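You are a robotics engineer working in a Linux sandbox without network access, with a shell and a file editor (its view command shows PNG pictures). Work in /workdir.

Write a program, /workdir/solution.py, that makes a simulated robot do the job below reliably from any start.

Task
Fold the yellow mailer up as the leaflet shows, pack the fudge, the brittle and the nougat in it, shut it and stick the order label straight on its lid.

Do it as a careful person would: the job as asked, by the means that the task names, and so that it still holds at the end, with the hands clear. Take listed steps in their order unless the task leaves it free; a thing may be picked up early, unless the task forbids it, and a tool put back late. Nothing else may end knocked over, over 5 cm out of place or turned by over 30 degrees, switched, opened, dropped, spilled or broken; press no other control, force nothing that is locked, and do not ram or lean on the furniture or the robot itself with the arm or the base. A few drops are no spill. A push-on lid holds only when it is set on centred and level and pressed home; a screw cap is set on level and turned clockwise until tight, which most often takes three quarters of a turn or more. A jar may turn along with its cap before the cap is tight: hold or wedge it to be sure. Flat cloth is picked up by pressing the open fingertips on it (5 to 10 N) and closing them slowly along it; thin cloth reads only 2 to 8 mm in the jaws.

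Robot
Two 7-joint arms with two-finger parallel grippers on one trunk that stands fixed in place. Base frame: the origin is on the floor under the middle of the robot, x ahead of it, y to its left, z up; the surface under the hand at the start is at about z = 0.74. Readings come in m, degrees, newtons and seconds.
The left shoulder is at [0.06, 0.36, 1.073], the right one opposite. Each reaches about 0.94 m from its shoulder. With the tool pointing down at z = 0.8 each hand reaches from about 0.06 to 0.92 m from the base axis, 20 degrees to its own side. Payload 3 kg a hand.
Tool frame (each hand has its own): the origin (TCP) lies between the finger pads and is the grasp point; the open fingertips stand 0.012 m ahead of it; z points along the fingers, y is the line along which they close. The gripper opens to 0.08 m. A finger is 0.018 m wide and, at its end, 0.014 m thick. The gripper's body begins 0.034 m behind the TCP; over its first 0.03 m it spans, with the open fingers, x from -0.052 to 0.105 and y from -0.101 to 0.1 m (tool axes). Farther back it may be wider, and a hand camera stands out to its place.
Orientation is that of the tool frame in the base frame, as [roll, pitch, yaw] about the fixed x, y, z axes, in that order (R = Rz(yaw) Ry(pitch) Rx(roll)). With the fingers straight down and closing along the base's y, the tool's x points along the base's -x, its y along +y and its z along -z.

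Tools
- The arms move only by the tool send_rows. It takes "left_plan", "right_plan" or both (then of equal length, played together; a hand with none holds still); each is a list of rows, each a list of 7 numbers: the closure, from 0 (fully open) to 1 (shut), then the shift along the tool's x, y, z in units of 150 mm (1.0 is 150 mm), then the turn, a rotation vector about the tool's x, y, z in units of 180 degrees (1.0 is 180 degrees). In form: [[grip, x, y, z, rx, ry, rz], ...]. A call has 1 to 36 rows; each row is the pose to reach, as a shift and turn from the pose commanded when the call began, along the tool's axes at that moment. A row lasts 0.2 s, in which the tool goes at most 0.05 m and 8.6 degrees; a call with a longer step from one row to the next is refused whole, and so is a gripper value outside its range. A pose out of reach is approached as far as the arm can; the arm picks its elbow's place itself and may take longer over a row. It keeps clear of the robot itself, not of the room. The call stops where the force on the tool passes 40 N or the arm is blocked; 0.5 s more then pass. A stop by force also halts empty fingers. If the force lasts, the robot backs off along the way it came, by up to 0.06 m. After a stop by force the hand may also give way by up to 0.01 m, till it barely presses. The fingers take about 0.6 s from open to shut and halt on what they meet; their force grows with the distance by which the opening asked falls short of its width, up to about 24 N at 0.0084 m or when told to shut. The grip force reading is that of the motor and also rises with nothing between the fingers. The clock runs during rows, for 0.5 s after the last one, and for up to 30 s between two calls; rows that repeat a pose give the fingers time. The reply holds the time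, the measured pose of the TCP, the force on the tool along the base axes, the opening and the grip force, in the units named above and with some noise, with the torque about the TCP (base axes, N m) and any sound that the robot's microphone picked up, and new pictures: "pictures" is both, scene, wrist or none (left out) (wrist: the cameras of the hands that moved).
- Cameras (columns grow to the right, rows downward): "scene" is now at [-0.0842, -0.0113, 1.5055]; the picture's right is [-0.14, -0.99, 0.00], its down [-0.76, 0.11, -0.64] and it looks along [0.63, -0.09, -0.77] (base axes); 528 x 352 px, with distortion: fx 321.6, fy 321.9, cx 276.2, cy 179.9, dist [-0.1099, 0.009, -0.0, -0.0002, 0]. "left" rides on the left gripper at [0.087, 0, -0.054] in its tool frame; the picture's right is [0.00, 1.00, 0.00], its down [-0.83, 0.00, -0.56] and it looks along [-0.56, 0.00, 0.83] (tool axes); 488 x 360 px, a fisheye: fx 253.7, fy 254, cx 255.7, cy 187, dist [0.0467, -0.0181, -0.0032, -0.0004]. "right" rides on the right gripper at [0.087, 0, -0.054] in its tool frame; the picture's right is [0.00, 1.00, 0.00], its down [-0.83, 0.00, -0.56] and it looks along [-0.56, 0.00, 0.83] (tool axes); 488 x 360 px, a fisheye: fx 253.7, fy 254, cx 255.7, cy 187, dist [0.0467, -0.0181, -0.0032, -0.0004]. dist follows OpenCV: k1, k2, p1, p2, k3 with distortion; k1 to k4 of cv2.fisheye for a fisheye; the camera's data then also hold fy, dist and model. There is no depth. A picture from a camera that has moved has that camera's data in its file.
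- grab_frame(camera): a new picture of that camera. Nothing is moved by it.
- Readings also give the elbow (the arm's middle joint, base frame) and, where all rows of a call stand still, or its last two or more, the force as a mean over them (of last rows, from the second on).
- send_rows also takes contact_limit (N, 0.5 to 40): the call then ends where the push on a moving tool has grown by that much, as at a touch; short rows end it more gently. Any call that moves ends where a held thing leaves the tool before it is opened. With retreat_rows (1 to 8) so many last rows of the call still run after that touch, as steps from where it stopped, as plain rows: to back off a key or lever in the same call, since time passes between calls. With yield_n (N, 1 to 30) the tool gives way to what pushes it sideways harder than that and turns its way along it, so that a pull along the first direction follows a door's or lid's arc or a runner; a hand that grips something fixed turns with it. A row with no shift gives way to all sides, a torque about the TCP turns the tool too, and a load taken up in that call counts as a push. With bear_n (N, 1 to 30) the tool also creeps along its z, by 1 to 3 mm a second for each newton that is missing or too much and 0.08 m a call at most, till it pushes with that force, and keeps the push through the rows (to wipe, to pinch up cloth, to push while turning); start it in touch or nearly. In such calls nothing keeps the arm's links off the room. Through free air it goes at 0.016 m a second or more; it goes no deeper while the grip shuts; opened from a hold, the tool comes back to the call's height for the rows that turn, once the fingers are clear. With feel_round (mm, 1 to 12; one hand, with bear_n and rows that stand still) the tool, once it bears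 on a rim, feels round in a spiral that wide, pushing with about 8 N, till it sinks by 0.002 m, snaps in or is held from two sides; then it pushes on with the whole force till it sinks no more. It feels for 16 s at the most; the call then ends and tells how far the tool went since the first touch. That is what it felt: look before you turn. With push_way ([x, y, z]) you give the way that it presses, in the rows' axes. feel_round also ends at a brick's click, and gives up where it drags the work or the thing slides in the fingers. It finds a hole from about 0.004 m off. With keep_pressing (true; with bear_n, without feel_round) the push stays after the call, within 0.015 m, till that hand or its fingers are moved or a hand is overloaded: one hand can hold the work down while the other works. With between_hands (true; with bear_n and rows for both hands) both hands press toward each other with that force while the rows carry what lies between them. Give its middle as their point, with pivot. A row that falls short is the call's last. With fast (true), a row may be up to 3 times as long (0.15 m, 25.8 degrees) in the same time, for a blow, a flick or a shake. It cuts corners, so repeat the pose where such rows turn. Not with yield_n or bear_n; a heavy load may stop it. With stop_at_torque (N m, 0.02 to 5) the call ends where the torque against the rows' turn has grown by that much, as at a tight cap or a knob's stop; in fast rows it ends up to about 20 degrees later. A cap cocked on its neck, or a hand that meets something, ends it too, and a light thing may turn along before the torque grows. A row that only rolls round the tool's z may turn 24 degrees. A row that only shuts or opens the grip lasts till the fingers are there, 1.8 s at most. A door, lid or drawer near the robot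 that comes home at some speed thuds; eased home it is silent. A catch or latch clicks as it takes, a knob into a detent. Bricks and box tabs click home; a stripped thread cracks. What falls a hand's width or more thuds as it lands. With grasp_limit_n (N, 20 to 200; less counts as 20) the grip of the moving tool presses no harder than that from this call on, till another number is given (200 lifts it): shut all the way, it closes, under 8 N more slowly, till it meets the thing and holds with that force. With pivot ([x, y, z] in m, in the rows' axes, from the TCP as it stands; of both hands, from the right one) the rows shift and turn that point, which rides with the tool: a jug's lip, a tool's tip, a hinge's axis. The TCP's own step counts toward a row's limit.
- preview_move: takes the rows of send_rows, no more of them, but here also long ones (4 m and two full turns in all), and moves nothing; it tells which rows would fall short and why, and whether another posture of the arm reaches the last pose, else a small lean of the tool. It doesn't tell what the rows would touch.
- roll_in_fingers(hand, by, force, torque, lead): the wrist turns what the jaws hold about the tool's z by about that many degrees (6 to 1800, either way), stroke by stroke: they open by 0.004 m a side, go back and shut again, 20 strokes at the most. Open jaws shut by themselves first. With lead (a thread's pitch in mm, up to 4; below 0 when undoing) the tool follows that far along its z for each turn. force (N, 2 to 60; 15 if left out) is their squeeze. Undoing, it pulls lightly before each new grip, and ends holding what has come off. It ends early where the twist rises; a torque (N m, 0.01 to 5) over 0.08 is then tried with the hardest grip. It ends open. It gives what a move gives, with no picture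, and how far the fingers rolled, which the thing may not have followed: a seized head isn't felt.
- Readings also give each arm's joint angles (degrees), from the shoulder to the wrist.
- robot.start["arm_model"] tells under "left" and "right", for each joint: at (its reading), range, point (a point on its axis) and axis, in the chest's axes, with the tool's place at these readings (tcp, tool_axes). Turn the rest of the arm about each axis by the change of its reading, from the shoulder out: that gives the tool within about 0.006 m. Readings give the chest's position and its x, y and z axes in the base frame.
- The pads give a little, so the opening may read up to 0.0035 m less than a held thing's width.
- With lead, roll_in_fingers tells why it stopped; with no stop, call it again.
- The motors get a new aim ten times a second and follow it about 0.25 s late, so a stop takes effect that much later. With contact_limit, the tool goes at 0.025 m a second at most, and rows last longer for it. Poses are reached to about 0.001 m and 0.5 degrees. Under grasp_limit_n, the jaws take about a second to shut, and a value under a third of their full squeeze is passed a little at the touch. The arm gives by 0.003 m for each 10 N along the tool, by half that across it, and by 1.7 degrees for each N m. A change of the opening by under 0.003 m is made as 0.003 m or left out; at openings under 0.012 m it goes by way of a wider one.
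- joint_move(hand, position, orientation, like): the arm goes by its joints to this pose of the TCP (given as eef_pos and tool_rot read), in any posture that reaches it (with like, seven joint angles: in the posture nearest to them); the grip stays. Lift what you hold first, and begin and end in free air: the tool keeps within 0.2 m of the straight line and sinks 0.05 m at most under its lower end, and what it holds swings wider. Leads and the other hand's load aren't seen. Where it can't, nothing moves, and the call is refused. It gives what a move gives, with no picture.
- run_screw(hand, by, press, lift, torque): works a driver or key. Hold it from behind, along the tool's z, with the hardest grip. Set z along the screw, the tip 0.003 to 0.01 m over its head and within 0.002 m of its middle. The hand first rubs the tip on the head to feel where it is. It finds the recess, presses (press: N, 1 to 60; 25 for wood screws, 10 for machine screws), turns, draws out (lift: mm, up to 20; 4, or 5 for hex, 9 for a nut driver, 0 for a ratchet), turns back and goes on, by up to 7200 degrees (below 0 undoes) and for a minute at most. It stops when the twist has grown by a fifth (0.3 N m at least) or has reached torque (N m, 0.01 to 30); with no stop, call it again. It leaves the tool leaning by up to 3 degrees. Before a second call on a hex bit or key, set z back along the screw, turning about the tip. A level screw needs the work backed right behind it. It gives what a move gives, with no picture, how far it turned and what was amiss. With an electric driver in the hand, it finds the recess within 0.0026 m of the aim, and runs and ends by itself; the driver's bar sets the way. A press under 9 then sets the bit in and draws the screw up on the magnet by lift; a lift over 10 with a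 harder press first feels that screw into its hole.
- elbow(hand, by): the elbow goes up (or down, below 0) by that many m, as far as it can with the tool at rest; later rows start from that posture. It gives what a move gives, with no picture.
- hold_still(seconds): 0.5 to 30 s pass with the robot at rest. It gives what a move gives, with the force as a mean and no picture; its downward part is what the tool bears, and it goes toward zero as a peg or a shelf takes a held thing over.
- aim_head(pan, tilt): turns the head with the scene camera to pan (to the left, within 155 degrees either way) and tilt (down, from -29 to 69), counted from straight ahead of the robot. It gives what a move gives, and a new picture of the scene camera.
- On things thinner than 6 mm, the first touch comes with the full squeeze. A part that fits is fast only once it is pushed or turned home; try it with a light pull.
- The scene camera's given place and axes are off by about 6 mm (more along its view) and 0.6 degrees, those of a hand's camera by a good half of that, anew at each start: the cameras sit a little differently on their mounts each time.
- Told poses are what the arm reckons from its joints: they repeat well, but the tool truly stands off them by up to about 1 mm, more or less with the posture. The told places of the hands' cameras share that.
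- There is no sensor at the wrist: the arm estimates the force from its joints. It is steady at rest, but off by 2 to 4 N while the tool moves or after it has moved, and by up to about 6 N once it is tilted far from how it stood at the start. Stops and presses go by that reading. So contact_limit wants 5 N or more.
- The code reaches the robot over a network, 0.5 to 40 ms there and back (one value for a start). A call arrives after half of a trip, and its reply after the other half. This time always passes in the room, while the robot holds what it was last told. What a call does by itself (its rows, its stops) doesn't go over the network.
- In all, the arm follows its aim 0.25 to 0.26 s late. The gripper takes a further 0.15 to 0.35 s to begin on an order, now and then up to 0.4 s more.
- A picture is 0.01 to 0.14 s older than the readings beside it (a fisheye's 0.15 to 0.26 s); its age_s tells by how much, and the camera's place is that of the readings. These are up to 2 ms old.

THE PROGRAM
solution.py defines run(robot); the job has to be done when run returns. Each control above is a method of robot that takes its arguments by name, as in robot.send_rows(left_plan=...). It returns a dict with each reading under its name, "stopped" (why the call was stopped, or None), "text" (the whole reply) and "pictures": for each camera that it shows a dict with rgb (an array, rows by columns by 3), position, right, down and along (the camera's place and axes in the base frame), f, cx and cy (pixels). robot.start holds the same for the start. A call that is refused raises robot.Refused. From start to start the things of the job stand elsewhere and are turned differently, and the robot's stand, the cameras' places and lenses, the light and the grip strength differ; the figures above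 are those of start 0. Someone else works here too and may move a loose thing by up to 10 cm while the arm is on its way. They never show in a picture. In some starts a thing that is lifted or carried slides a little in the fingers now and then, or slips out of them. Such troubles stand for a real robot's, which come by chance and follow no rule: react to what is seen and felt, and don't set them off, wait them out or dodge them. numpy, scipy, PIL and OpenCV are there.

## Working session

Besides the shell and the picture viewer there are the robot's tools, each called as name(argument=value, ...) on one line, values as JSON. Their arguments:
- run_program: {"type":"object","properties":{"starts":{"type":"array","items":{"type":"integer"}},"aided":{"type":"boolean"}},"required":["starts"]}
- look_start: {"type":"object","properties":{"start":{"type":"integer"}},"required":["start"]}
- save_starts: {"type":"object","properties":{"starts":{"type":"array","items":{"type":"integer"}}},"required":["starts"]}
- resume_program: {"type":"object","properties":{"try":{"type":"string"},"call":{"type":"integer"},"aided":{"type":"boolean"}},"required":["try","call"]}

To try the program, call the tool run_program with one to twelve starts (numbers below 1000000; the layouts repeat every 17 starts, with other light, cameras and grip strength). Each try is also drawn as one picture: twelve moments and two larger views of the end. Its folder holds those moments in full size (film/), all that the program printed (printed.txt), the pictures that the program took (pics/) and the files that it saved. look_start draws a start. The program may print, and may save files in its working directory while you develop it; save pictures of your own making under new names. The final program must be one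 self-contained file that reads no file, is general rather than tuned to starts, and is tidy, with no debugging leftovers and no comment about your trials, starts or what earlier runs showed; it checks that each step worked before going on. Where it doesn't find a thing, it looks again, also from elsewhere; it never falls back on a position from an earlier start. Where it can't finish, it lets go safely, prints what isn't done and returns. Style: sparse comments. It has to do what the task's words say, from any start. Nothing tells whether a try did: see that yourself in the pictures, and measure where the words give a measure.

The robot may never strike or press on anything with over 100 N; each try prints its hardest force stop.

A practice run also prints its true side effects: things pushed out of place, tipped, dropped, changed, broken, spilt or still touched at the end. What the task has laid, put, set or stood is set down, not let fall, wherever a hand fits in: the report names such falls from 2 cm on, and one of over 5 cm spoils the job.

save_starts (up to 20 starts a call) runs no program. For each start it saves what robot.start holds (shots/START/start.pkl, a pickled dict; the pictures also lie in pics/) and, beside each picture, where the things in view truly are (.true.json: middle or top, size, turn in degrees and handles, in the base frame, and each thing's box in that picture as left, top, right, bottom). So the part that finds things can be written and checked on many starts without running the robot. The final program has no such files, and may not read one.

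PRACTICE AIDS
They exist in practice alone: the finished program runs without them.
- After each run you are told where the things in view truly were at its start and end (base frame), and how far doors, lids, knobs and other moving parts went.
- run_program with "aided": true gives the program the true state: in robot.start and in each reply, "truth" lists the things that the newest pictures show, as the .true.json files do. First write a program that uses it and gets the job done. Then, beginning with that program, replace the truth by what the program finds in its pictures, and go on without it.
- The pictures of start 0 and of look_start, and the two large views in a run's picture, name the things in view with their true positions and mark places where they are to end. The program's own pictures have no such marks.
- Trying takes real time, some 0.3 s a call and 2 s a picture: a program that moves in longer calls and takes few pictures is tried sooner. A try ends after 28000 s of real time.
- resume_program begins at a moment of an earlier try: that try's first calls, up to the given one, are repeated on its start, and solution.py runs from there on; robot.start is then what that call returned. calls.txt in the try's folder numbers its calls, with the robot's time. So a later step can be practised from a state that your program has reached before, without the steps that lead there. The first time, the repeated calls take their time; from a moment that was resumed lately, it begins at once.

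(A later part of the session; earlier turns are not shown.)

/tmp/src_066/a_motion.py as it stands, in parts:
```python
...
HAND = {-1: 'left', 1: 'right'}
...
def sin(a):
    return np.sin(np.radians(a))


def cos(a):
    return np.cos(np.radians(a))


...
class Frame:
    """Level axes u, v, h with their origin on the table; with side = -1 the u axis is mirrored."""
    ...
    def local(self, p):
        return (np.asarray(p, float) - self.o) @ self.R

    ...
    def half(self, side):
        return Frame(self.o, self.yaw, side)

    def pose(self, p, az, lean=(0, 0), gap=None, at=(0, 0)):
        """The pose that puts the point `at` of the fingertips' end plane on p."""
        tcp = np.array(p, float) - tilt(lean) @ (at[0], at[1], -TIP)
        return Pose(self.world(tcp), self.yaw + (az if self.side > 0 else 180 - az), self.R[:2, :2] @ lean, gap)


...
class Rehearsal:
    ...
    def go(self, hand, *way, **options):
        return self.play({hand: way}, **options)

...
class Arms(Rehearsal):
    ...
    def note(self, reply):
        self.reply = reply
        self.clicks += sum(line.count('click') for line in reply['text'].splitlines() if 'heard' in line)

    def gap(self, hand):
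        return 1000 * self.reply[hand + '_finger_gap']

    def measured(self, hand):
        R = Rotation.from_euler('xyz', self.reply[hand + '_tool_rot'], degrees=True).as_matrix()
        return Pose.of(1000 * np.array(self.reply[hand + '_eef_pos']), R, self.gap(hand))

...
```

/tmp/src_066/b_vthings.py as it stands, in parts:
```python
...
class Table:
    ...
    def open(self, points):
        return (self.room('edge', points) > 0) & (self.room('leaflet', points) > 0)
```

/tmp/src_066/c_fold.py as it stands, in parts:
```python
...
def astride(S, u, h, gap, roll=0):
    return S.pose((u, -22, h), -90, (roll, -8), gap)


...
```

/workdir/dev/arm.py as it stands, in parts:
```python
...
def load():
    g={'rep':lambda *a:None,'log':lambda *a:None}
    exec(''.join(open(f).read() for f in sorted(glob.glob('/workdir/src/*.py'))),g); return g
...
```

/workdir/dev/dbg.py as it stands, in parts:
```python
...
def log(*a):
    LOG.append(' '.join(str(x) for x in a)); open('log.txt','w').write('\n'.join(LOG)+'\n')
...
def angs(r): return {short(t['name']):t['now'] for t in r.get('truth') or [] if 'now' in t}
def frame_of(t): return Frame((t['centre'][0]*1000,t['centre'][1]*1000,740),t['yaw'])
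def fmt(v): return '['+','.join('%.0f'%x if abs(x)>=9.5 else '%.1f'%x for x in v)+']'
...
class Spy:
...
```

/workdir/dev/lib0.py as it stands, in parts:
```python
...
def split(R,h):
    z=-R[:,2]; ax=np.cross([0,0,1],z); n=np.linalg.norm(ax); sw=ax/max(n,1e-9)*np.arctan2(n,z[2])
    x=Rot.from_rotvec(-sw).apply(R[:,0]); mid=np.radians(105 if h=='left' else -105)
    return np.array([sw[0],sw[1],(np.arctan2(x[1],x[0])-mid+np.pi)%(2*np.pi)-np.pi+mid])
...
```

```bash
cd /workdir; for s in 8 13 15 16 1; do echo "--- $s"; grep -nE "^(astride|poked|near|shut|pressed|opened|home)" runs/066_start$s/log.txt | awk '/astride/{n++} {print}' | sed -E 's/ (lfe|lbe|llw|rlw)=-?[0-9]+//g; s/ t0>/>/; s/ g[0-9.]+\/0//; s/^[0-9]+://' | cut -c1-200 | awk '/click/{c++} {if(c<1 || /click/)print}' | head -14; done
```

```text
--- 8
astride 506.4 rwt=66 riw=48 <532,147 y-93>  L[-73,-59,43] F[-2.1,-1.8,5.8] g2.9/32 R[82,-25,64] F[1.1,1.9,4.2]
poked 513.8 riw=46 rwt=68 row=87 <529,147 y-91>  L[-124,61,141] F[-2.2,-0.9,-0.2] g0.0/25 R[81,-25,64] F[1.2,1.1,2.8]
near 516.9 riw=107 rwt=69 l=6 <529,150 y-90>  L[-120,64,141] F[-1.9,-0.6,-0.2] g0.0/25 R[93,-27,34] F[-1.0,2.2,3.1] g14.8/6
shut 10.5 518.9 riw=111 rwt=69 l=7 <529,147 y-91>  L[-124,61,141] F[-2.1,-0.5,-0.1] g0.0/25 R[95,-26,34] F[-0.6,2.7,2.0] g10.4/3
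pressed 521.0 riw=100 rwt=80 l=7 <529,148 y-91>  L[-123,61,141] F[-1.9,-0.5,-0.2] g0.0/25 R[95,-25,31] F[3.7,-0.4,20] g11.0/5 heard: click, click
--- 13
astride 481.0 rwt=70 riw=43 row=87 <525,-41 y-78>  L[-73,-58,43] F[-1.3,1.6,5.9] g2.9/36 R[82,-26,65] F[0.8,1.4,3.3]
poked 488.6 rwt=72 riw=40 row=87 l=8 <524,-41 y-78>  L[-126,59,141] F[-1.7,0.7,3.6] g0.0/28 R[82,-25,65] F[1.1,-0.6,2.6]
near 492.6 riw=110 rwt=69 l=6 <522,-39 y-76>  L[-121,65,141] F[-1.6,1.0,3.2] g0.0/28 R[94,-27,35] F[-1.2,-0.5,-0.8]
shut 10.5 494.4 riw=110 rwt=69 l=6 <523,-41 y-76>  L[-123,65,141] F[-1.9,1.3,3.2] g0.0/28 R[95,-27,35] F[-1.2,-1.1,-0.8] g11.5/4
pressed 496.5 riw=109 rwt=69 l=6 <523,-41 y-76>  L[-123,64,141] F[-1.8,1.6,3.1] g0.0/28 R[95,-27,32] F[1.6,-7.8,21] g11.5/5
opened 498.0 riw=109 rwt=70 l=6 <523,-41 y-76>  L[-123,64,141] F[-1.4,1.3,3.0] g0.0/28 R[94,-26,32] F[-4.0,-6.3,20]
home 498.9 riw=109 rwt=70 <523,-41 y-76>  L[-123,64,141] F[-2.0,1.2,2.9] g0.0/28 R[94,-26,32] F[-3.3,-7.8,25]
shut 0 501.8 riw=109 rwt=71 l=9 <527,-41 y-78>  L[-126,57,141] F[-2.6,1.9,2.4] g0.0/28 R[95,-28,35] F[-0.4,-1.7,0.9] g9.3/36
pressed 503.9 riw=109 rwt=71 l=9 <526,-40 y-78>  L[-125,57,141] F[-1.4,2.1,2.0] g0.0/28 R[96,-27,34] F[1.6,-8.2,26] g9.3/36
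opened 505.5 <525,-41 y-78>  L[-126,58,141] F[-1.9,1.0,2.6] g0.0/28 R[94,-26,30] F[-2.9,-6.2,17] heard: click, click
opened 654.9  <540,-25 y-89>  L[-95,-23,30] F[-0.4,-3.0,20] R[73,-59,43] F[-2.3,0.0,-1.5] g2.9/36 heard: click, click
--- 15
astride 428.3 rwt=66 riw=47 row=87 <536,33 y-88>  L[-72,-58,44] F[-1.4,2.2,5.9] g2.8/21 R[81,-25,65] F[1.3,0.5,4.3]
poked 435.9 riw=45 rwt=69 row=87 l=9 <534,33 y-87>  L[-126,58,141] F[-0.4,2.1,1.3] g0.0/16 R[81,-24,65] F[1.4,-0.3,2.1]
near 440.2 riw=102 rwt=71 <533,34 y-86>  L[-124,61,141] F[-0.4,2.1,1.5] g0.0/16 R[92,-25,35] F[-0.5,-0.9,1.9] g16.8/6
shut 10.5 442.9 riw=109 rwt=69 <534,33 y-86>  L[-125,60,141] F[1.9,2.4,0.8] g0.0/17 R[95,-26,34] F[-0.0,-0.4,0.1] g11.5/3
pressed 445.1 riw=109 rwt=70 <534,33 y-86>  L[-125,60,141] F[1.5,2.8,1.1] g0.0/16 R[94,-25,32] F[6.3,-7.6,24] g11.5/4
opened 446.6 riw=108 rwt=70 <534,33 y-86>  L[-125,60,141] F[1.7,3.2,1.0] g0.0/17 R[92,-25,32] F[3.3,-4.7,23]
home 447.5 riw=108 rwt=70 <534,33 y-86>  L[-125,59,141] F[1.8,3.1,0.9] g0.0/16 R[92,-25,32] F[4.2,-6.2,27]
shut 0 450.4 riw=110 rwt=70 l=10 <535,34 y-87>  L[-125,57,141] F[1.9,3.0,1.0] g0.0/16 R[95,-26,34] F[-0.8,-1.9,0.8] g9.5/21
pressed 452.5 riw=110 rwt=70 <535,34 y-87>  L[-125,56,141] F[1.1,3.1,0.0] g0.0/16 R[95,-25,32] F[3.8,-6.8,24] g9.5/21
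opened 454.0 riw=93 <535,34 y-87>  L[-125,56,141] F[0.9,2.9,0.7] g0.0/17 R[94,-25,30] F[1.4,-4.9,19] heard: click, click
pressed 582.6 liw=100 lwt=80 bw=88 <534,33 y-86>  L[-95,-24,32] F[-7.1,-3.5,24] g9.5/21 R[71,-59,42] F[0.1,0.4,4.9] g2.8/21 heard: click, click
--- 16
astride 485.5 rwt=65 riw=47 rbe=93 <530,64 y-91>  L[-72,-59,43] F[1.7,-3.0,8.9] g2.9/42 R[80,-24,65] F[-1.2,-0.1,2.5]
poked 493.3 rwt=69 riw=44 row=87 l=11 <527,65 y-89>  L[-125,58,141] F[1.3,-1.3,1.8] g0.0/30 R[81,-24,64] F[-0.5,-0.1,1.7]
near 497.0 riw=98 rwt=73 <527,66 y-89>  L[-124,58,141] F[1.4,-1.4,1.9] g0.0/30 R[91,-24,35] F[-1.9,-0.9,1.8] g17.7/10
shut 10.5 499.3 riw=106 rwt=69 <527,65 y-89>  L[-125,58,141] F[1.5,-0.5,2.5] g0.0/30 R[94,-24,36] F[1.1,-1.3,2.1] g12.8/20
pressed 501.4 riw=106 rwt=69 <527,65 y-89>  L[-125,58,141] F[0.9,-0.1,1.5] g0.0/29 R[94,-24,34] F[6.5,-6.7,25] g12.6/19
opened 503.5 riw=105 rwt=70 <526,65 y-88>  L[-124,61,141] F[2.0,-1.4,0.9] g0.0/29 R[94,-24,32] F[5.6,-6.5,22]
home 504.4 riw=105 rwt=70 <526,65 y-88>  L[-124,61,141] F[1.8,-1.5,0.9] g0.0/29 R[94,-24,32] F[6.7,-7.8,27]
shut 0 507.4 riw=106 rwt=74 <530,65 y-91>  L[-127,51,141] F[3.0,-0.4,1.2] g0.0/30 R[95,-25,34] F[-3.1,-0.8,1.5] g9.3/42
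pressed 509.5 riw=106 rwt=74 <530,65 y-91>  L[-127,50,141] F[1.7,-0.8,0.5] g0.0/29 R[95,-24,33] F[2.8,-7.1,28] g9.3/42
opened 511.1 <529,65 y-90>  L[-126,54,141] F[2.3,-0.9,0.6] g0.0/30 R[94,-25,30] F[0.1,-4.3,18] heard: click, click
--- 1
astride 485.2 rwt=68 riw=44 rbe=94 <566,71 y-88>  L[-72,-60,42] F[-1.4,0.9,2.2] g2.8/21 R[81,-24,65] F[1.8,1.4,1.7]
poked 492.8 rwt=71 riw=42 row=88 <563,71 y-86>  L[-125,60,141] F[-1.1,0.8,-1.0] g0.0/16 R[81,-24,64] F[3.1,1.5,0.2]
near 497.2 riw=84 rwt=81 <562,71 y-85>  L[-124,63,141] F[-1.6,1.0,-0.3] g0.0/17 R[90,-25,35] F[4.7,0.1,1.2] g21.6/16
shut 10.5 499.4 riw=107 rwt=69 <562,71 y-85>  L[-124,63,141] F[-1.0,1.0,-0.8] g0.0/16 R[94,-26,36] F[3.8,0.8,0.8] g13.2/8
pressed 501.6 riw=107 rwt=69 <562,71 y-85>  L[-124,63,141] F[-1.3,1.2,-1.1] g0.0/16 R[93,-25,32] F[7.6,-6.6,21] g13.6/9
opened 503.1 riw=105 rwt=70 <562,71 y-85>  L[-124,63,141] F[-1.2,1.1,-0.8] g0.0/16 R[93,-25,32] F[4.8,-4.4,22]
home 504.1 riw=105 rwt=70 <562,71 y-85>  L[-124,63,141] F[-1.0,1.2,-1.2] g0.0/16 R[93,-25,32] F[5.4,-3.1,25]
shut 0 507.0 riw=111 rwt=69 <564,72 y-87>  L[-125,57,141] F[-1.4,1.0,-0.8] g0.0/17 R[95,-25,35] F[2.9,0.5,0.6] g9.6/20
pressed 509.1 riw=110 rwt=70 <564,72 y-87>  L[-125,57,141] F[-1.8,1.0,-1.3] g0.0/17 R[95,-25,34] F[8.1,-6.6,24] g9.6/21
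opened 511.2 rwt=76 <562,68 y-85>  L[-127,63,141] F[-1.6,-1.0,-1.8] g0.0/16 R[90,-25,32] F[4.5,-6.6,20] g20.4/2
home 512.1 rwt=76 <562,68 y-85>  L[-127,63,141] F[-1.6,-0.7,-2.1] g0.0/16 R[90,-25,32] F[5.5,-7.9,24] g20.8/2
shut 9.5 515.0 riw=107 rwt=69 <562,70 y-86>  L[-126,61,141] F[-1.6,-0.7,-2.0] g0.0/16 R[94,-24,34] F[1.3,-1.0,-1.1] g12.8/11
pressed 517.6 riw=110 rwt=69 <563,72 y-86>  L[-124,60,141] F[-1.4,-0.4,-2.3] g0.0/16 R[95,-25,32] F[7.5,-8.8,29] g11.6/4
opened 519.1 riw=109 rwt=70 <563,72 y-86>  L[-124,60,141] F[-1.1,-0.4,-1.9] g0.0/16 R[94,-24,32] F[4.8,-7.1,27]
```

```bash
cd /workdir; for s in 0 3 4 5 9 10 12; do echo "--- $s"; grep -nE "^(astride|poked|near|shut|pressed|opened|home)" runs/066_start$s/log.txt | sed -E 's/ (lfe|lbe|llw|rlw)=-?[0-9]+//g; s/ t0>/>/; s/ g[0-9.]+\/0//; s/^[0-9]+://' | cut -c1-200 | head -7; done
```

```text
--- 0
astride 409.0 rwt=63 riw=50 <553,22 y-87>  L[-73,-59,43] F[-1.1,0.9,3.8] g2.9/24 R[81,-25,65] F[0.8,0.4,2.3]
poked 416.4 riw=48 rwt=66 row=87 <550,23 y-85>  L[-124,66,141] F[-2.4,-0.2,-1.5] g0.0/17 R[81,-25,65] F[1.4,-0.9,2.1] g44.2/1
near 420.7 riw=112 rwt=68 l=4 <550,26 y-85>  L[-121,66,141] F[-1.7,0.4,-2.0] g0.0/17 R[95,-26,35] F[1.4,-0.4,3.3] g11.2/10
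shut 10.5 422.4 riw=110 rwt=69 l=4 <550,23 y-84>  L[-123,68,141] F[-1.8,0.1,-1.9] g0.0/17 R[94,-27,35] F[-0.0,-0.3,-0.6] g11.5/4
pressed 424.6 riw=109 rwt=70 l=4 <550,23 y-84>  L[-123,68,141] F[-1.8,0.2,-2.2] g0.0/17 R[94,-26,32] F[3.9,-6.3,22] g11.3/2
opened 426.1 riw=108 rwt=71 l=4 <550,24 y-84>  L[-122,68,141] F[-1.7,0.2,-1.9] g0.0/17 R[94,-26,32] F[0.6,-4.9,21]
home 427.1 riw=107 rwt=72 l=4 <550,24 y-84>  L[-122,68,141] F[-1.8,0.1,-2.1] g0.0/17 R[94,-26,32] F[1.4,-6.4,26]
--- 3
astride 371.6 riw=46 rwt=68 row=86 <546,115 y-91>  L[-74,-59,44] F[-2.6,-1.7,6.6] g2.9/29 R[81,-24,65] F[-1.4,-1.3,4.5] g44.5/1
poked 378.9 rwt=70 riw=44 row=87 <544,116 y-89>  L[-125,60,141] F[-1.9,3.3,-0.3] g0.0/23 R[81,-25,64] F[0.4,-1.0,5.5] g44.2/1
near 382.7 riw=106 rwt=69 <543,118 y-89>  L[-123,61,141] F[-1.8,3.6,-0.3] g0.0/23 R[93,-25,35] F[-0.1,-1.5,1.4] g15.1/7
shut 10.5 385.7 riw=111 rwt=69 <543,117 y-89>  L[-124,61,141] F[-1.5,3.5,-0.1] g0.0/22 R[95,-25,34] F[0.1,-1.4,1.9] g10.1/6
pressed 387.8 riw=111 rwt=69 <543,117 y-89>  L[-124,61,141] F[-1.8,3.7,-0.5] g0.0/23 R[95,-24,32] F[7.2,-5.8,24] g10.4/7
opened 389.3 riw=107 rwt=70 <543,117 y-89>  L[-124,61,141] F[-1.8,3.5,-0.2] g0.0/23 R[94,-24,32] F[4.7,-4.8,23]
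home 390.2 riw=106 rwt=70 <543,117 y-89>  L[-124,60,141] F[-1.8,3.7,-0.6] g0.0/23 R[94,-24,32] F[6.2,-6.4,27]
--- 4
astride 436.4 riw=42 rwt=70 <544,48 y-94>  L[-73,-60,44] F[0.2,0.5,6.9] g2.9/43 R[80,-24,64] F[0.4,0.8,3.0]
poked 443.8 rwt=74 riw=39 <542,48 y-92>  L[-127,59,141] F[1.7,0.2,0.5] g0.0/33 R[80,-25,64] F[0.9,-0.5,3.0]
near 447.3 riw=98 rwt=73 <540,51 y-91>  L[-123,63,141] F[1.6,0.3,0.3] g0.0/33 R[92,-24,35] F[1.0,1.1,4.3] g17.7/10
shut 10.5 450.3 riw=107 rwt=70 <541,49 y-92>  L[-126,60,141] F[1.6,0.7,1.6] g0.0/33 R[94,-24,34] F[1.8,-0.3,2.7] g13.2/1
pressed 452.4 riw=109 rwt=69 <541,50 y-92>  L[-125,60,142] F[2.0,0.9,1.2] g0.0/34 R[94,-23,32] F[6.4,-5.5,25] g11.4/6
opened 454.0 riw=109 rwt=70 <541,50 y-92>  L[-125,60,141] F[2.0,0.7,1.2] g0.0/34 R[93,-23,32] F[1.9,-3.6,24]
home 454.9 riw=109 rwt=70 <541,50 y-92>  L[-125,60,142] F[1.7,0.5,1.1] g0.0/33 R[93,-23,32] F[3.4,-4.7,29]
--- 5
astride 523.6 rwt=64 riw=51 row=88 <535,69 y-93>  L[-73,-59,44] F[-1.7,-0.8,4.5] g2.9/31 R[83,-24,65] F[0.1,1.6,3.2]
poked 531.4 riw=49 rwt=66 row=86 <534,68 y-92>  L[-128,57,140] F[0.2,1.5,0.1] g0.0/24 R[81,-24,64] F[-0.3,0.1,1.0] g44.2/1
near 534.9 riw=105 rwt=70 <532,70 y-90>  L[-123,64,140] F[-0.4,0.8,0.2] g0.0/24 R[92,-25,34] F[-0.6,1.5,-1.5] g15.5/3
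shut 10.5 537.5 riw=111 rwt=69 <532,69 y-91>  L[-126,62,140] F[-0.7,0.9,-0.1] g0.0/24 R[95,-23,34] F[-1.2,-0.1,-2.3] g10.4/2
pressed 539.7 riw=110 rwt=70 <532,69 y-91>  L[-125,62,140] F[-0.3,1.0,-0.1] g0.0/24 R[94,-23,32] F[3.4,-3.4,20] g10.9/4
opened 541.2 riw=108 rwt=71 <532,69 y-90>  L[-124,64,140] F[-0.3,1.0,0.2] g0.0/24 R[93,-25,32] F[1.8,-4.6,20]
home 542.1 riw=107 rwt=72 <532,69 y-90>  L[-124,64,140] F[-0.3,1.1,-0.4] g0.0/24 R[93,-25,32] F[2.8,-3.6,24]
--- 9
astride 344.0 rwt=63 riw=49 rbe=93 <570,72 y-88>  L[-74,-59,43] F[-2.3,1.1,7.7] g2.9/28 R[81,-24,65] F[1.1,1.2,2.8]
poked 351.6 rwt=67 riw=48 row=87 <568,73 y-87>  L[-125,60,141] F[-0.1,4.1,-0.1] g0.0/20 R[82,-24,65] F[-0.3,2.4,2.4]
near 356.0 riw=105 rwt=70 <567,74 y-86>  L[-123,64,141] F[0.5,4.2,-0.5] g0.0/20 R[93,-25,34] F[1.1,-0.6,2.0] g15.8/5
shut 10.5 358.6 riw=112 rwt=68 <569,73 y-87>  L[-125,60,141] F[0.2,4.9,0.3] g0.0/20 R[95,-26,35] F[0.2,-0.8,1.6] g9.5/28
pressed 360.7 riw=112 rwt=68 <569,73 y-87>  L[-125,59,141] F[-0.0,4.8,0.0] g0.0/19 R[95,-25,34] F[4.9,-8.5,25] g9.5/28
opened 363.3 rwt=75 <568,68 y-86>  L[-129,63,141] F[-0.5,4.5,-0.5] g0.0/20 R[90,-25,32] F[3.2,-4.2,23] g20.6/3
home 364.2 rwt=76 <568,68 y-86>  L[-129,63,141] F[-0.5,4.7,-0.7] g0.0/19 R[90,-25,32] F[4.2,-5.6,27] g20.8/3
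--- 10
astride 449.3 riw=44 rwt=68 row=87 <554,-3 y-88>  L[-73,-58,44] F[0.6,0.6,6.6] g3.0/31 R[80,-24,65] F[0.2,0.3,2.4]
poked 457.1 rwt=72 riw=42 row=87 l=9 <552,-2 y-87>  L[-126,58,141] F[0.2,-0.0,-1.0] g0.0/25 R[81,-23,65] F[-0.2,0.3,1.1] g44.1/1
near 460.2 riw=93 rwt=76 <551,-2 y-86>  L[-124,62,141] F[0.2,-0.0,-1.4] g0.0/25 R[91,-24,35] F[-0.6,0.1,3.1] g19.2/12
shut 10.5 462.4 riw=109 rwt=70 <552,-3 y-87>  L[-127,59,141] F[0.7,-0.2,-1.6] g0.0/25 R[94,-24,34] F[0.7,0.2,-0.9]
pressed 464.5 riw=109 rwt=70 <552,-2 y-87>  L[-126,58,142] F[0.4,0.3,-1.6] g0.0/25 R[95,-24,32] F[3.5,-5.7,24] g11.7/5
opened 466.1 riw=108 rwt=70 <552,-2 y-86>  L[-125,60,142] F[0.4,0.5,-1.8] g0.0/25 R[93,-25,32] F[-0.8,-5.5,21]
home 467.0 riw=108 rwt=70 <552,-2 y-86>  L[-125,60,142] F[0.6,0.4,-1.7] g0.0/25 R[93,-25,32] F[0.0,-6.9,25]
--- 12
astride 369.9 riw=44 rwt=67 <555,-1 y-89>  L[-73,-59,43] F[-0.5,2.3,6.7] g2.7/45 R[80,-24,65] F[1.0,0.9,2.0] g44.8/2
poked 377.6 riw=43 rwt=68 l=9 <552,0 y-88>  L[-127,58,141] F[-2.0,3.0,0.1] g0.0/34 R[80,-23,65] F[0.5,-0.2,1.5] g44.3/1
near 381.2 riw=104 rwt=70 <551,3 y-87>  L[-122,61,140] F[-1.8,2.9,-0.8] g0.0/35 R[93,-24,34] F[0.2,-0.3,0.3] g15.7/2
shut 10.5 382.9 riw=111 rwt=69 l=8 <552,2 y-87>  L[-124,60,140] F[-1.2,2.3,0.2] g0.0/35 R[95,-24,34] F[0.6,0.4,0.4] g10.5/5
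pressed 385.1 riw=110 rwt=70 <552,2 y-87>  L[-124,60,141] F[-1.1,2.5,0.1] g0.0/34 R[95,-24,32] F[3.7,-6.2,23] g10.5/5
opened 386.6 riw=109 rwt=70 <552,3 y-87>  L[-123,60,141] F[0.0,2.3,-0.3] g0.0/35 R[95,-24,32] F[0.0,-5.0,22]
home 387.5 riw=109 rwt=70 <552,3 y-87>  L[-123,60,141] F[0.1,2.2,-0.6] g0.0/35 R[95,-24,32] F[0.6,-3.8,26]
```

```bash
cd /workdir; python - <<'E'
import pickle
d=pickle.load(open('runs/066_start9/look015.pkl','rb'))
for k,v in d['known'].items():
    if 'mailer' in k and ('right' in k or k=='yellow mailer'): print(k,v)
E
grep -n "" runs/066_start9/calls.txt | sed -n 1,3p; grep -E "^look|^####|^== first" runs/066_start9/log.txt | cut -c1-120 | sed -n 8,26p; cat runs/066_start9/printed.txt | head; ls runs/066_start9
```

```text
yellow mailer {'name': 'yellow mailer', 'centre': [0.567, 0.072, 0.741], 'size': [0.196, 0.118, 0.003], 'yaw': -88.0, 'tilt': 0, 'foot_top_z': [0.74, 0.743]}
yellow mailer right back ear {'name': 'yellow mailer right back ear', 'centre': [0.641, -0.045, 0.769], 'handles': [[0.65, -0.064, 0.765]], 'moves': 'turns', 'axis': [-0.04, 0.0, -1.0], 'pivot': [0.631, -0.021, 0.772], 'now': -22.3, 'shut_open': [90.0, 0.0]}
yellow mailer right lid wing {'name': 'yellow mailer right lid wing', 'centre': [0.63, -0.035, 0.859], 'handles': [[0.63, -0.055, 0.871]], 'moves': 'turns', 'axis': [0.04, 0.0, -1.0], 'pivot': [0.629, -0.013, 0.856], 'now': 0.0, 'shut_open': [90.0, 0.0]}
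yellow mailer right outer wall {'name': 'yellow mailer right outer wall', 'centre': [0.504, -0.034, 0.742], 'moves': 'turns', 'axis': [-0.24, 0.97, 0.0], 'pivot': [0.533, -0.027, 0.742], 'now': 0.0, 'shut_open': [90.0, 0.0]}
yellow mailer right wall top {'name': 'yellow mailer right wall top', 'centre': [0.573, -0.089, 0.742], 'moves': 'turns', 'axis': [-1.0, -0.03, 0.0], 'pivot': [0.572, -0.086, 0.742], 'now': -0.1, 'shut_open': [90.0, 0.0]}
yellow mailer right inner wall {'name': 'yellow mailer right inner wall', 'centre': [0.574, -0.121, 0.742], 'handles': [[0.574, -0.143, 0.742]], 'moves': 'turns', 'axis': [-1.0, -0.03, 0.0], 'pivot': [0.573, -0.092, 0.742], 'now': 0.1, 'shut_open': [90.0, 0.0]}
yellow mailer right front ear {'name': 'yellow mailer right front ear', 'centre': [0.502, -0.05, 0.769], 'handles': [[0.495, -0.069, 0.765]], 'moves': 'turns', 'axis': [-0.03, 0.0, 1.0], 'pivot': [0.51, -0.025, 0.772], 'now': -21.5, 'shut_open': [90.0, 0.0]}
1:1 0.9 s send_rows
2:2 2.8 s send_rows
3:3 3.8 s hold_still
look#7 call 100 t=141.7 rt=662 share=0.98 [0.8,-0.3,-0.4] bw=33/33 l=5/5 rbe=-0/0 lbe=1/nan
look#8 call 108 t=149.9 rt=693 share=0.98 [-0.4,0.0,-0.5]
look#9 call 129 t=197.1 rt=931 share=0.97 [0.3,-0.6,-0.1] bw=92/92 l=3/4 rbe=-23/-22 lbe=-21/nan
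#### fold the back wall done, call 129, t=197.1, rt=931
look#10 call 134 t=199.7 rt=944 share=0.97 [0.3,-0.6,-0.2]
look#13 call 173 t=250.7 rt=1124 share=0.95 [0.1,0.1,-0.1]
look#14 call 183 t=266.1 rt=1208 share=0.99 [0.0,0.4,-0.3]
look#15 call 191 t=274.0 rt=1234 share=0.99 [0.8,1.2,-0.2]
look#16 call 206 t=299.8 rt=1477 share=0.94 [0.6,0.6,-0.3] bw=78/77 rbe=69/nan
look#17 call 218 t=319.4 rt=1677 share=0.97 [0.9,-0.3,-0.3] rfe=82/81
== first_side(1, ) 323.5 lfe=-22 lbe=-22 bw=77 <570,72 y-88 t0>  L[-73,-60,44] F[-0.9,1.7,6.4] g2.9/28 R[249,-6.6,100] F
look#18 call 280 t=434.2 rt=2429 share=0.93 [0.1,-0.4,0.1] bw=92/nan rfe=82/89 rbe=71/90 row=88/88 rwt=62/66 riw=64/66
look#19 call 285 t=438.6 rt=2447 share=0.96 [0.9,0.5,0.2]
look#20 call 302 t=462.4 rt=2687 share=0.59 [9.1,1.6,0.2] bw=86/80 l=-3/6
== first_side(1, ) 469.2 lfe=-21 riw=65 rwt=43 rfe=86 row=47 rbe=77 <572,65 y-85 t0>  L[-74,-60,44] F[-1.0,1.8,8.8] g2.9
look#21 call 351 t=556.2 rt=3257 share=0.99 [0.5,0.1,-0.1] bw=91/88 l=1/6 tf=4/-1 rfe=82/72 row=12/nan rwt=48/28 riw=37/
look#22 call 357 t=565.2 rt=3286 share=0.98 [1.4,0.9,-0.1] rfe=82/72
== first_side(1, ) 573.6 lfe=-21 riw=57 rfe=71 rwt=28 rbe=71 row=8 <524,90 y-66 t0>  L[-72,-59,44] F[1.8,0.8,6.8] g2.9/2
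look#23 call 409 t=661.5 rt=3827 share=0.96 [0.5,0.4,0.5] bw=88/nan rfe=82/73 row=11/15 rwt=52/29 riw=48/70
Not done (a side wall does not latch): fold the side walls, pack the sweets, shut the mailer, stick the label on
calls.txt
cell0.pkl
cell1.pkl
cell2.pkl
film
film.png
log.txt
look001.pkl
look002.pkl
look003.pkl
look004.pkl
look005.pkl
look006.pkl
look007.pkl
look008.pkl
look009.pkl
look010.pkl
look011.pkl
look012.pkl
look013.pkl
look014.pkl
look015.pkl
look016.pkl
look017.pkl
look018.pkl
look019.pkl
look020.pkl
look021.pkl
look022.pkl
look023.pkl
pics
printed.txt
solution.py
```

```bash
cd /workdir; for d in runs/0[2-6]*; do if [ -f $d/log.txt ]; then n=$(grep -c click $d/log.txt); if [ $n -gt 0 ]; then echo "$d: $(grep -B2 click $d/log.txt | head -3 | sed -E 's/ (lfe|lbe|llw|rlw)=-?[0-9]+//g; s/<[^>]*>//; s/L\[[^]]*\] F\[[^]]*\] g[0-9.\/]+//' | cut -c1-110 | tr '\n' '|')"; fi; fi; done | head -30
```

```text
runs/040_start9: h14 200.4 rfe=90 riw=102 row=90 rwt=77 fw=91 low=0.8 lwt=1.3 liw=1.1 [622,0,741 y-90.0 t0]   R[93.7,-23.7,29.1|['stops so far: 1, the hardest at 40 N']|h12 201.1 rfe=90 riw=99 row=90 rwt=80 fw=91 low=0.8 lwt=1.3 liw=1.1 [622,0,741 y-90.0 t0]   R[93.6,-23.7,28.8]|
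runs/041_start9: h12 188.0 rfe=90 riw=108 row=90 rwt=72 fw=90 low=0.8 lwt=1.3 liw=1.1 [621,-1,741 y-90.0 t0]   R[94.7,-23.2,34.|opened 190.7 rfe=90 riw=106 row=90 rwt=74 fw=90 low=0.8 lwt=1.3 liw=1.1 [621,-1,742 y-90.0 t0]   R[95.2,-23.6,|h10 191.4 rfe=90 riw=94 row=90 rwt=87 fw=90 low=0.8 lwt=1.3 liw=1.1 [621,-1,741 y-90.0 t0]   R[93.0,-22.6,28.1|
runs/047_start9: shut! 213.3 rfe=90 row=90 riw=106.3 rwt=75 rbe=90 fw=89.2 bw=91 [621,2,741 y-89.0 t0]   R[95.0,-25.9,31.7] F[3|pressed 214.2 rfe=90 row=90 riw=105.4 rwt=75 rbe=90 fw=89.2 bw=91 [621,2,742 y-89.0 t0]   R[95.0,-25.9,31.7] F|opened 215.7 rfe=90 riw=96 row=90.5 rwt=83 rbe=90 fw=89.2 bw=91 [621,2,741 y-89.0 t0]   R[94.4,-25.7,30.7] F[-|
runs/048_start9: shut! 300.0 low=90 liw=108 rfe=90 lwt=72 riw=90 rwt=89 row=90 fw=90 [620,1,741 y-88.0 t0]   R[74.3,-59.8,44.0]|pressed 300.9 low=90 liw=108 rfe=90 lwt=73 riw=90 rwt=89 row=90 fw=90 [620,1,741 y-88.0 t0]   R[74.3,-59.8,44.|opened 302.4 liw=91 low=90 rfe=90 lwt=89 riw=90 rwt=89 row=90 fw=90 [620,1,742 y-88.0 t0]   R[74.1,-59.7,44.2]|
runs/059_start14: shut 409.6 riw=110 rwt=70 l=10    R[95,-26,36] F[-0.5,-0.8,2.0] g9.5|pressed 411.6 riw=106 rwt=75 l=11    R[96,-25,35] F[5.9,-7.3,29] g9.5|STOP stopped in row 2 (right hand): the force on the tool passed its limit at 40 N (the readings are from afte|
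runs/061_start11:     ~~~~~~~~~~~~~~^^^^^^|  File "solution.py", line 1549, in fold_side|    self.until(lambda folds: folds['outer', side] > 80 and self.arms.clicks > clicks, wall,|
runs/061_start12:     ~~~~~~~~~~~~~~^^^^^^|  File "solution.py", line 1549, in fold_side|    self.until(lambda folds: folds['outer', side] > 80 and self.arms.clicks > clicks, wall,|
runs/061_start2:     ~~~~~~~~~~~~~~^^^^^^|  File "solution.py", line 1549, in fold_side|    self.until(lambda folds: folds['outer', side] > 80 and self.arms.clicks > clicks, wall,|
runs/061_start3:     ~~~~~~~~~~~~~~^^^^^^|  File "solution.py", line 1549, in fold_side|    self.until(lambda folds: folds['outer', side] > 80 and self.arms.clicks > clicks, wall,|
runs/061_start7:     ~~~~~~~~~~~~~~^^^^^^|  File "solution.py", line 1549, in fold_side|    self.until(lambda folds: folds['outer', side] > 80 and self.arms.clicks > clicks, wall,|
runs/061_start9:     ~~~~~~~~~~~~~~^^^^^^|  File "solution.py", line 1549, in fold_side|    self.until(lambda folds: folds['outer', side] > 80 and self.arms.clicks > clicks, wall,|
runs/066_start1: home 519.9 riw=109 rwt=70    R[94,-24,32] F[4.2,-3.6,24] g20.4/0|shut 0 522.8 riw=110 rwt=70    R[95,-24,35] F[3.2,-1.4,0.8] g9.6/21|pressed 525.3 riw=101 rwt=80    R[95,-24,32] F[10,-7.3,25] g9.6/21 heard: click, click|
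runs/066_start13: shut 0 501.8 riw=109 rwt=71 l=9    R[95,-28,35] F[-0.4,-1.7,0.9] g9.3/36|pressed 503.9 riw=109 rwt=71 l=9    R[96,-27,34] F[1.6,-8.2,26] g9.3/36|opened 505.5    R[94,-26,30] F[-2.9,-6.2,17] g20.2/0 heard: click, click|
runs/066_start15: shut 0 450.4 riw=110 rwt=70 l=10    R[95,-26,34] F[-0.8,-1.9,0.8] g9.5/21|pressed 452.5 riw=110 rwt=70    R[95,-25,32] F[3.8,-6.8,24] g9.5/21|opened 454.0 riw=93    R[94,-25,30] F[1.4,-4.9,19] g19.6/0 heard: click, click|
runs/066_start16: shut 0 507.4 riw=106 rwt=74    R[95,-25,34] F[-3.1,-0.8,1.5] g9.3/42|pressed 509.5 riw=106 rwt=74    R[95,-24,33] F[2.8,-7.1,28] g9.3/42|opened 511.1    R[94,-25,30] F[0.1,-4.3,18] g20.4/0 heard: click, click|
runs/066_start8: STOP stopped in row 4 (right hand): the held thing left the tool; the commanded pose is now the measured one o|shut 10.5 518.9 riw=111 rwt=69 l=7    R[95,-26,34] F[-0.6,2.7,2.0] g10.4/3|pressed 521.0 riw=100 rwt=80 l=7    R[95,-25,31] F[3.7,-0.4,20] g11.0/5 heard: click, click|
```

```bash
cd /workdir; awk '$2>340 && $2<362' runs/066_start9/calls.txt; cat dev/y1.py | head -40; cat mk; ls runs/066_start9/pics | tail -40 | tr '\n' ' '
```

```text
230 340.1 s send_rows
231 342.9 s send_rows
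232 344.0 s send_rows
233 346.5 s send_rows
234 348.9 s send_rows
235 351.6 s send_rows
236 354.1 s send_rows
237 356.0 s send_rows
238 357.1 s send_rows
239 358.6 s send_rows
240 360.7 s send_rows
241 361.7 s send_rows
_rep=rep
def rep(a,tag):
    if isinstance(a,Arms) and tag in('over','laid','above','pressed','open','drawn','end'):
        a.wait(0.5); r=a.robot.grab_frame(camera='left'); a.robot.grab_frame(camera='right'); t=KNOWN.get('order label')
        _rep(a,tag); log('   label',{k:v for k,v in t.items() if k not in('box','name')} if t else None)
    else: _rep(a,tag)
def run(robot):
    robot=Spy(robot); a=Arms(robot); a.aim['right'].gap=0
    B=Frame((534,19,740),-89); L=B.sub(*LABEL_PLACE)
    a.go('left',Pose((540,300,1005),90,gap=0),step=90,swing=20,fast=True)
    for by in (0.3,):
        r=robot.elbow(hand='left',by=by); a.reply=r; rep(a,'== elbow'); log(r['text'][:300])
    lay_label(a,L)
    a.play({'left':[Pose((540,250,1005),90,gap=80)],'right':[a.aim['right'].but((0,0,60))]})
    a.go('right',L.pose((0,-20,115),-90,gap=80)); rep(a,'end')
    t=KNOWN['order label']; log(B.local(1000*np.array(t['centre'])))
#!/bin/bash
cd /workdir; cat src/a_motion.py src/b_vision.py src/b_vthings.py src/[c-z]_*.py dev/dbg.py "$@" > solution.py; python dev/check.py solution.py
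231_right.json 231_right.png 242_scene.json 242_scene.png 243_left.json 243_left.png 244_right.json 244_right.png 309_scene.json 309_scene.png 310_left.json 310_left.png 311_right.json 311_right.png 315_scene.json 315_scene.png 316_left.json 316_left.png 332_scene.json 332_scene.png 333_left.json 333_left.png 334_right.json 334_right.png 384_scene.json 384_scene.png 385_left.json 385_left.png 386_right.json 386_right.png 391_scene.json 391_scene.png 392_left.json 392_left.png 444_scene.json 444_scene.png 445_left.json 445_left.png 446_right.json 446_right.png 
```

```bash
cd /workdir; python - <<'E'
from PIL import Image
a=Image.open('runs/066_start9/pics/244_right.png').resize((976,720),Image.LANCZOS); b=Image.open('runs/066_start9/pics/231_right.png').resize((976,720),Image.LANCZOS)
c=Image.new('RGB',(1952,720)); c.paste(a,(0,0)); c.paste(b,(976,0)); c.save('v/a.png')
E
```

```text
(no output)
```

View /workdir/v/a.png

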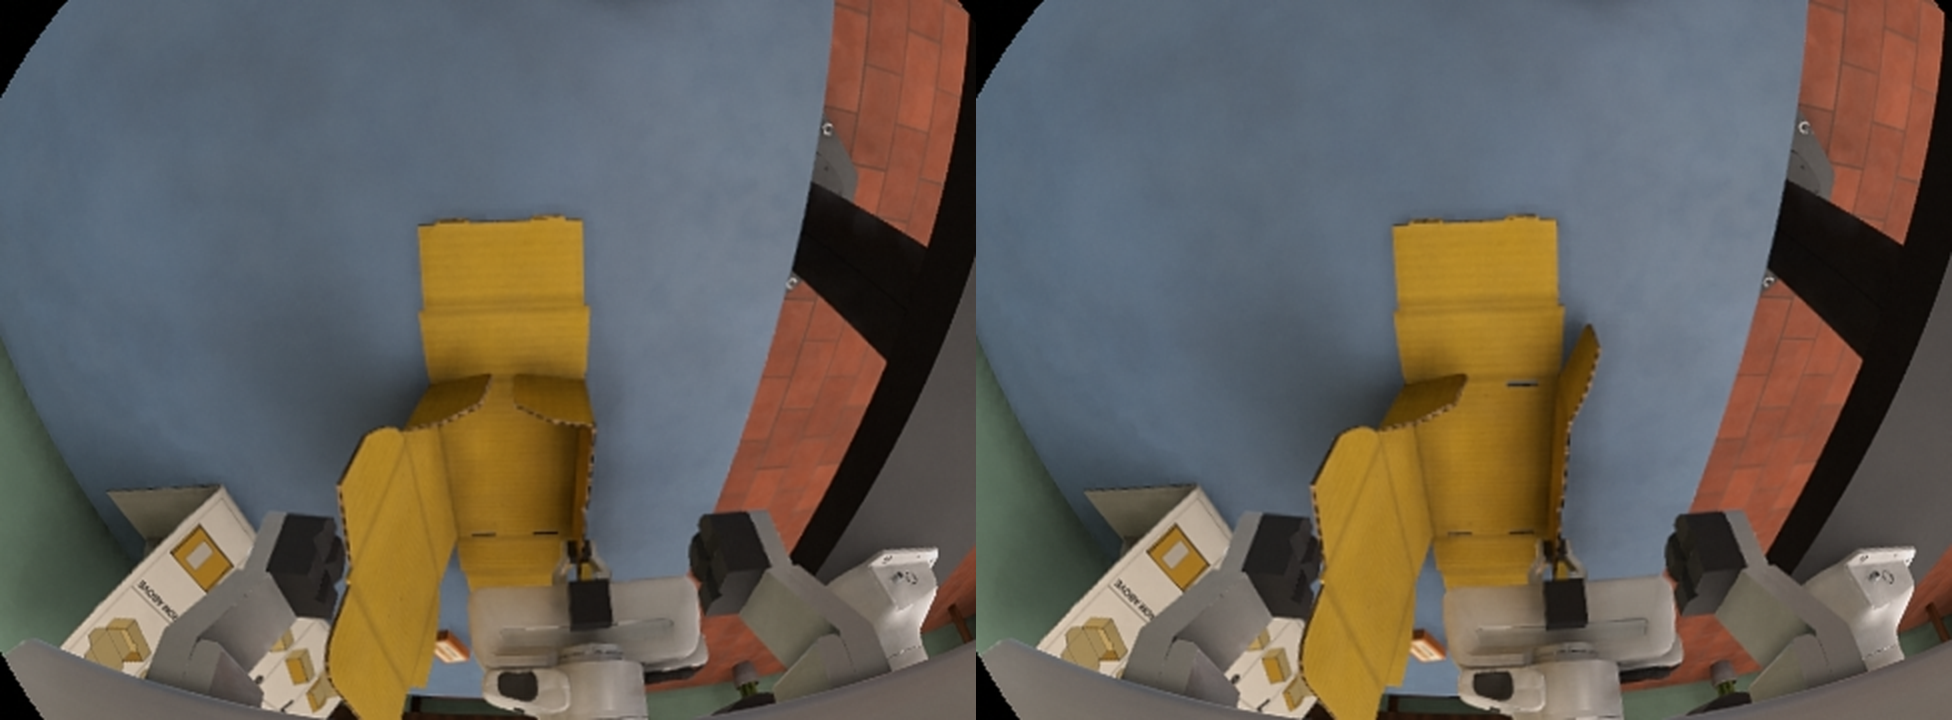

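```bash
cd /workdir; cat > dev/k0.py <<'E'
def fine(a,tag,side=1):
    r=a.reply; A=angs(r); s='r' if side>0 else 'l'; note(r); t=KNOWN['yellow mailer']; F=frame_of(t).half(side); h=HAND[side]
    o,w,i=(A.get(s+k,np.nan) for k in ('ow','wt','iw')); c=np.cumsum([o,w,i])
    u=6.7+np.array([59.1,6.7,59.1])@cos(c); z=np.array([59.1,6.7,59.1])@sin(c)
    log(f"{tag} {r['time_s']} o={o:.1f} t={w:.1f} i={i:.1f} tab={u:.2f},{z:.2f} fw={A.get('fw',0):.1f} bw={A.get('bw',0):.1f} fe={A.get(s+'fe',0):.0f} be={A.get(s+'be',0):.0f} <{F.o[0]:.0f},{F.o[1]:.0f},{F.yaw:.0f},{t['tilt']}> {fmt(F.local(a.measured(h).p))} F{fmt(np.array(r[h+'_contact_force'])@F.R)} g{a.gap(h):.1f}/{r[h+'_grip_force']:.0f}",*[l[:60] for l in r['text'].split('\n') if 'heard' in l])
def grip(S,roll,gap,h=35,u=95.1,pitch=-8,az=-90,v=-24):
    return S.pose((u-12.2*sin(roll),v-12.2*sin(pitch),h-12.2*cos(roll)),az,(roll,pitch),gap)
E
cat > dev/k1.py <<'E'
def run(robot):
    robot=Spy(robot); a=Arms(robot); a.aim['left'].gap=0; a.aim['right'].gap=44
    S=Frame((570,72,740),-88).half(1); hand='right'
    a.go(hand, astride(S, 82, 22, 42, -7), step=6); fine(a,'down')
    a.go(hand, *[astride(S, 100.5 - gap / 2, 22, gap, -7) for gap in (35, 28, 21, 16)]); fine(a,'near')
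    a.go(hand, *[grip(S,0,12.5)]*5); fine(a,'12.5')
    for roll in np.arange(-2,-27,-1.5):
        a.go(hand, grip(S,roll,12.5)); fine(a,f'roll{roll}')
        if a.clicks: break
    for roll in np.arange(roll,3,3):
        if a.clicks: break
        a.go(hand, grip(S,roll,12.5)); fine(a,f'back{roll}')
    a.go(hand, grip(S,roll,12.5,27),step=1.6,patience=1); fine(a,'press')
    robot.grab_frame(camera='right')
E
./mk dev/k0.py dev/k1.py
```

```text
(no output)
```

resume_program(try="066_start9", call=235, aided=true)

```text
start 9: the program ran to its end; ended at 382 s after 33 calls; force stops 0; side effects: sw box right side is still touched; sw box right inner is still touched; sw box left dust is still touched; sw box right roll is still touched; picture: runs/067_start9/film.png
truly, at the start (base frame, m): yellow mailer middle [0.629, -0.001, 0.741], turned -172.0 degrees; fudge middle [0.499, 0.239, 0.748], turned 129.0 degrees; yellow mailer inside top [0.629, -0.005, 0.743], turned -172.0 degrees; brittle middle [0.656, 0.316, 0.748], turned -70.0 degrees; nougat middle [0.496, 0.387, 0.748], turned 102.0 degrees; order label middle [0.46, -0.359, 0.815], turned -112.0 degrees; yellow mailer right back ear middle [0.522, -0.105, 0.741], turned to 0.0 degrees (shut 90.0, open 0.0); yellow mailer right lid wing middle [0.547, -0.192, 0.741], turned to 0.0 degrees (shut 90.0, open 0.0); yellow mailer right outer wall middle [0.502, -0.02, 0.741], turned to -0.0 degrees (shut 90.0, open 0.0); yellow mailer back wall middle [0.642, -0.089, 0.741], turned to -0.0 degrees (shut 90.0, open 0.0); yellow mailer right wall top middle [0.469, -0.025, 0.741], turned to 0.0 degrees (shut 90.0, open 0.0); yellow mailer right inner wall middle [0.437, -0.029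, 0.741], turned to 0.0 degrees (shut 90.0, open 0.0); yellow mailer lid middle [0.654, -0.175, 0.741], turned to -0.0 degrees (shut 90.0, open 0.0); yellow mailer right front ear middle [0.496, 0.068, 0.741], turned to -0.0 degrees (shut 90.0, open 0.0); yellow mailer tuck flap middle [0.666, -0.257, 0.741], turned to -0.0 degrees (shut 90.0, open 0.0); yellow mailer front wall middle [0.616, 0.086, 0.741], turned to 0.0 degrees (shut 90.0, open 0.0)
truly, at the end (base frame, m): yellow mailer middle [0.567, 0.072, 0.741], turned -86.0 degrees; fudge middle [0.42, 0.476, 0.748], turned 129.0 degrees; yellow mailer inside top [0.571, 0.072, 0.743], turned -86.0 degrees; brittle middle [0.66, 0.418, 0.748], turned -68.0 degrees; nougat middle [0.496, 0.387, 0.748], turned 102.0 degrees; order label middle [0.46, -0.359, 0.815], turned -112.0 degrees; yellow mailer right front ear middle [0.541, -0.026, 0.77], turned to 89.5 degrees (shut 90.0, open 0.0); yellow mailer right inner wall middle [0.574, -0.018, 0.774], turned to 106.5 degrees (shut 90.0, open 0.0); yellow mailer right outer wall middle [0.574, -0.027, 0.771], turned to 89.7 degrees (shut 90.0, open 0.0); yellow mailer left lid wing middle [0.608, 0.184, 0.858], turned to 1.7 degrees (shut 90.0, open 0.0); yellow mailer right wall top middle [0.574, -0.023, 0.802], turned to 69.6 degrees (shut 90.0, open 0.0); yellow mailer right back ear middle [0.606, -0.021, 0.769], turned to 89.5 degrees (shut 90.0, open 0.0); yellow mailer front wall middle [0.508, 0.067, 0.771], turned to 89.1 degrees (shut 90.0, open 0.0); yellow mailer left back ear middle [0.626, 0.196, 0.77], turned to -20.6 degrees (shut 90.0, open 0.0); yellow mailer right lid wing middle [0.625, -0.033, 0.859], turned to -0.1 degrees (shut 90.0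, open 0.0); yellow mailer back wall middle [0.625, 0.076, 0.771], turned to 91.4 degrees (shut 90.0, open 0.0)
truly, parts that move: yellow mailer right back ear turns from 90 (shut) to 0 (open) degrees: 0 at the start, -45.1 to 126.9 on the way, 89.5 at the end; yellow mailer right lid wing turns from 90 (shut) to 0 (open) degrees: 0 at the start, -0.2 to 0 on the way, -0.1 at the end; yellow mailer right outer wall turns from 90 (shut) to 0 (open) degrees: -0 at the start, -0 to 90.5 on the way, 89.7 at the end; yellow mailer back wall turns from 90 (shut) to 0 (open) degrees: -0 at the start, -0 to 152.3 on the way, 91.4 at the end; yellow mailer right wall top turns from 90 (shut) to 0 (open) degrees: 0 at the start, -0.1 to 79.4 on the way, 69.6 at the end; yellow mailer right inner wall turns from 90 (shut) to 0 (open) degrees: 0 at the start, -0.1 to 112.5 on the way, 106.5 at the end; yellow mailer lid turns from 90 (shut) to 0 (open) degrees: -0 at the start, -0 to 17 on the way, 4.4 at the end; yellow mailer right front ear turns from 90 (shut) to 0 (open) degrees: -0 at the start, -44.3 to 143.6 on the way, 89.5 at the end
```

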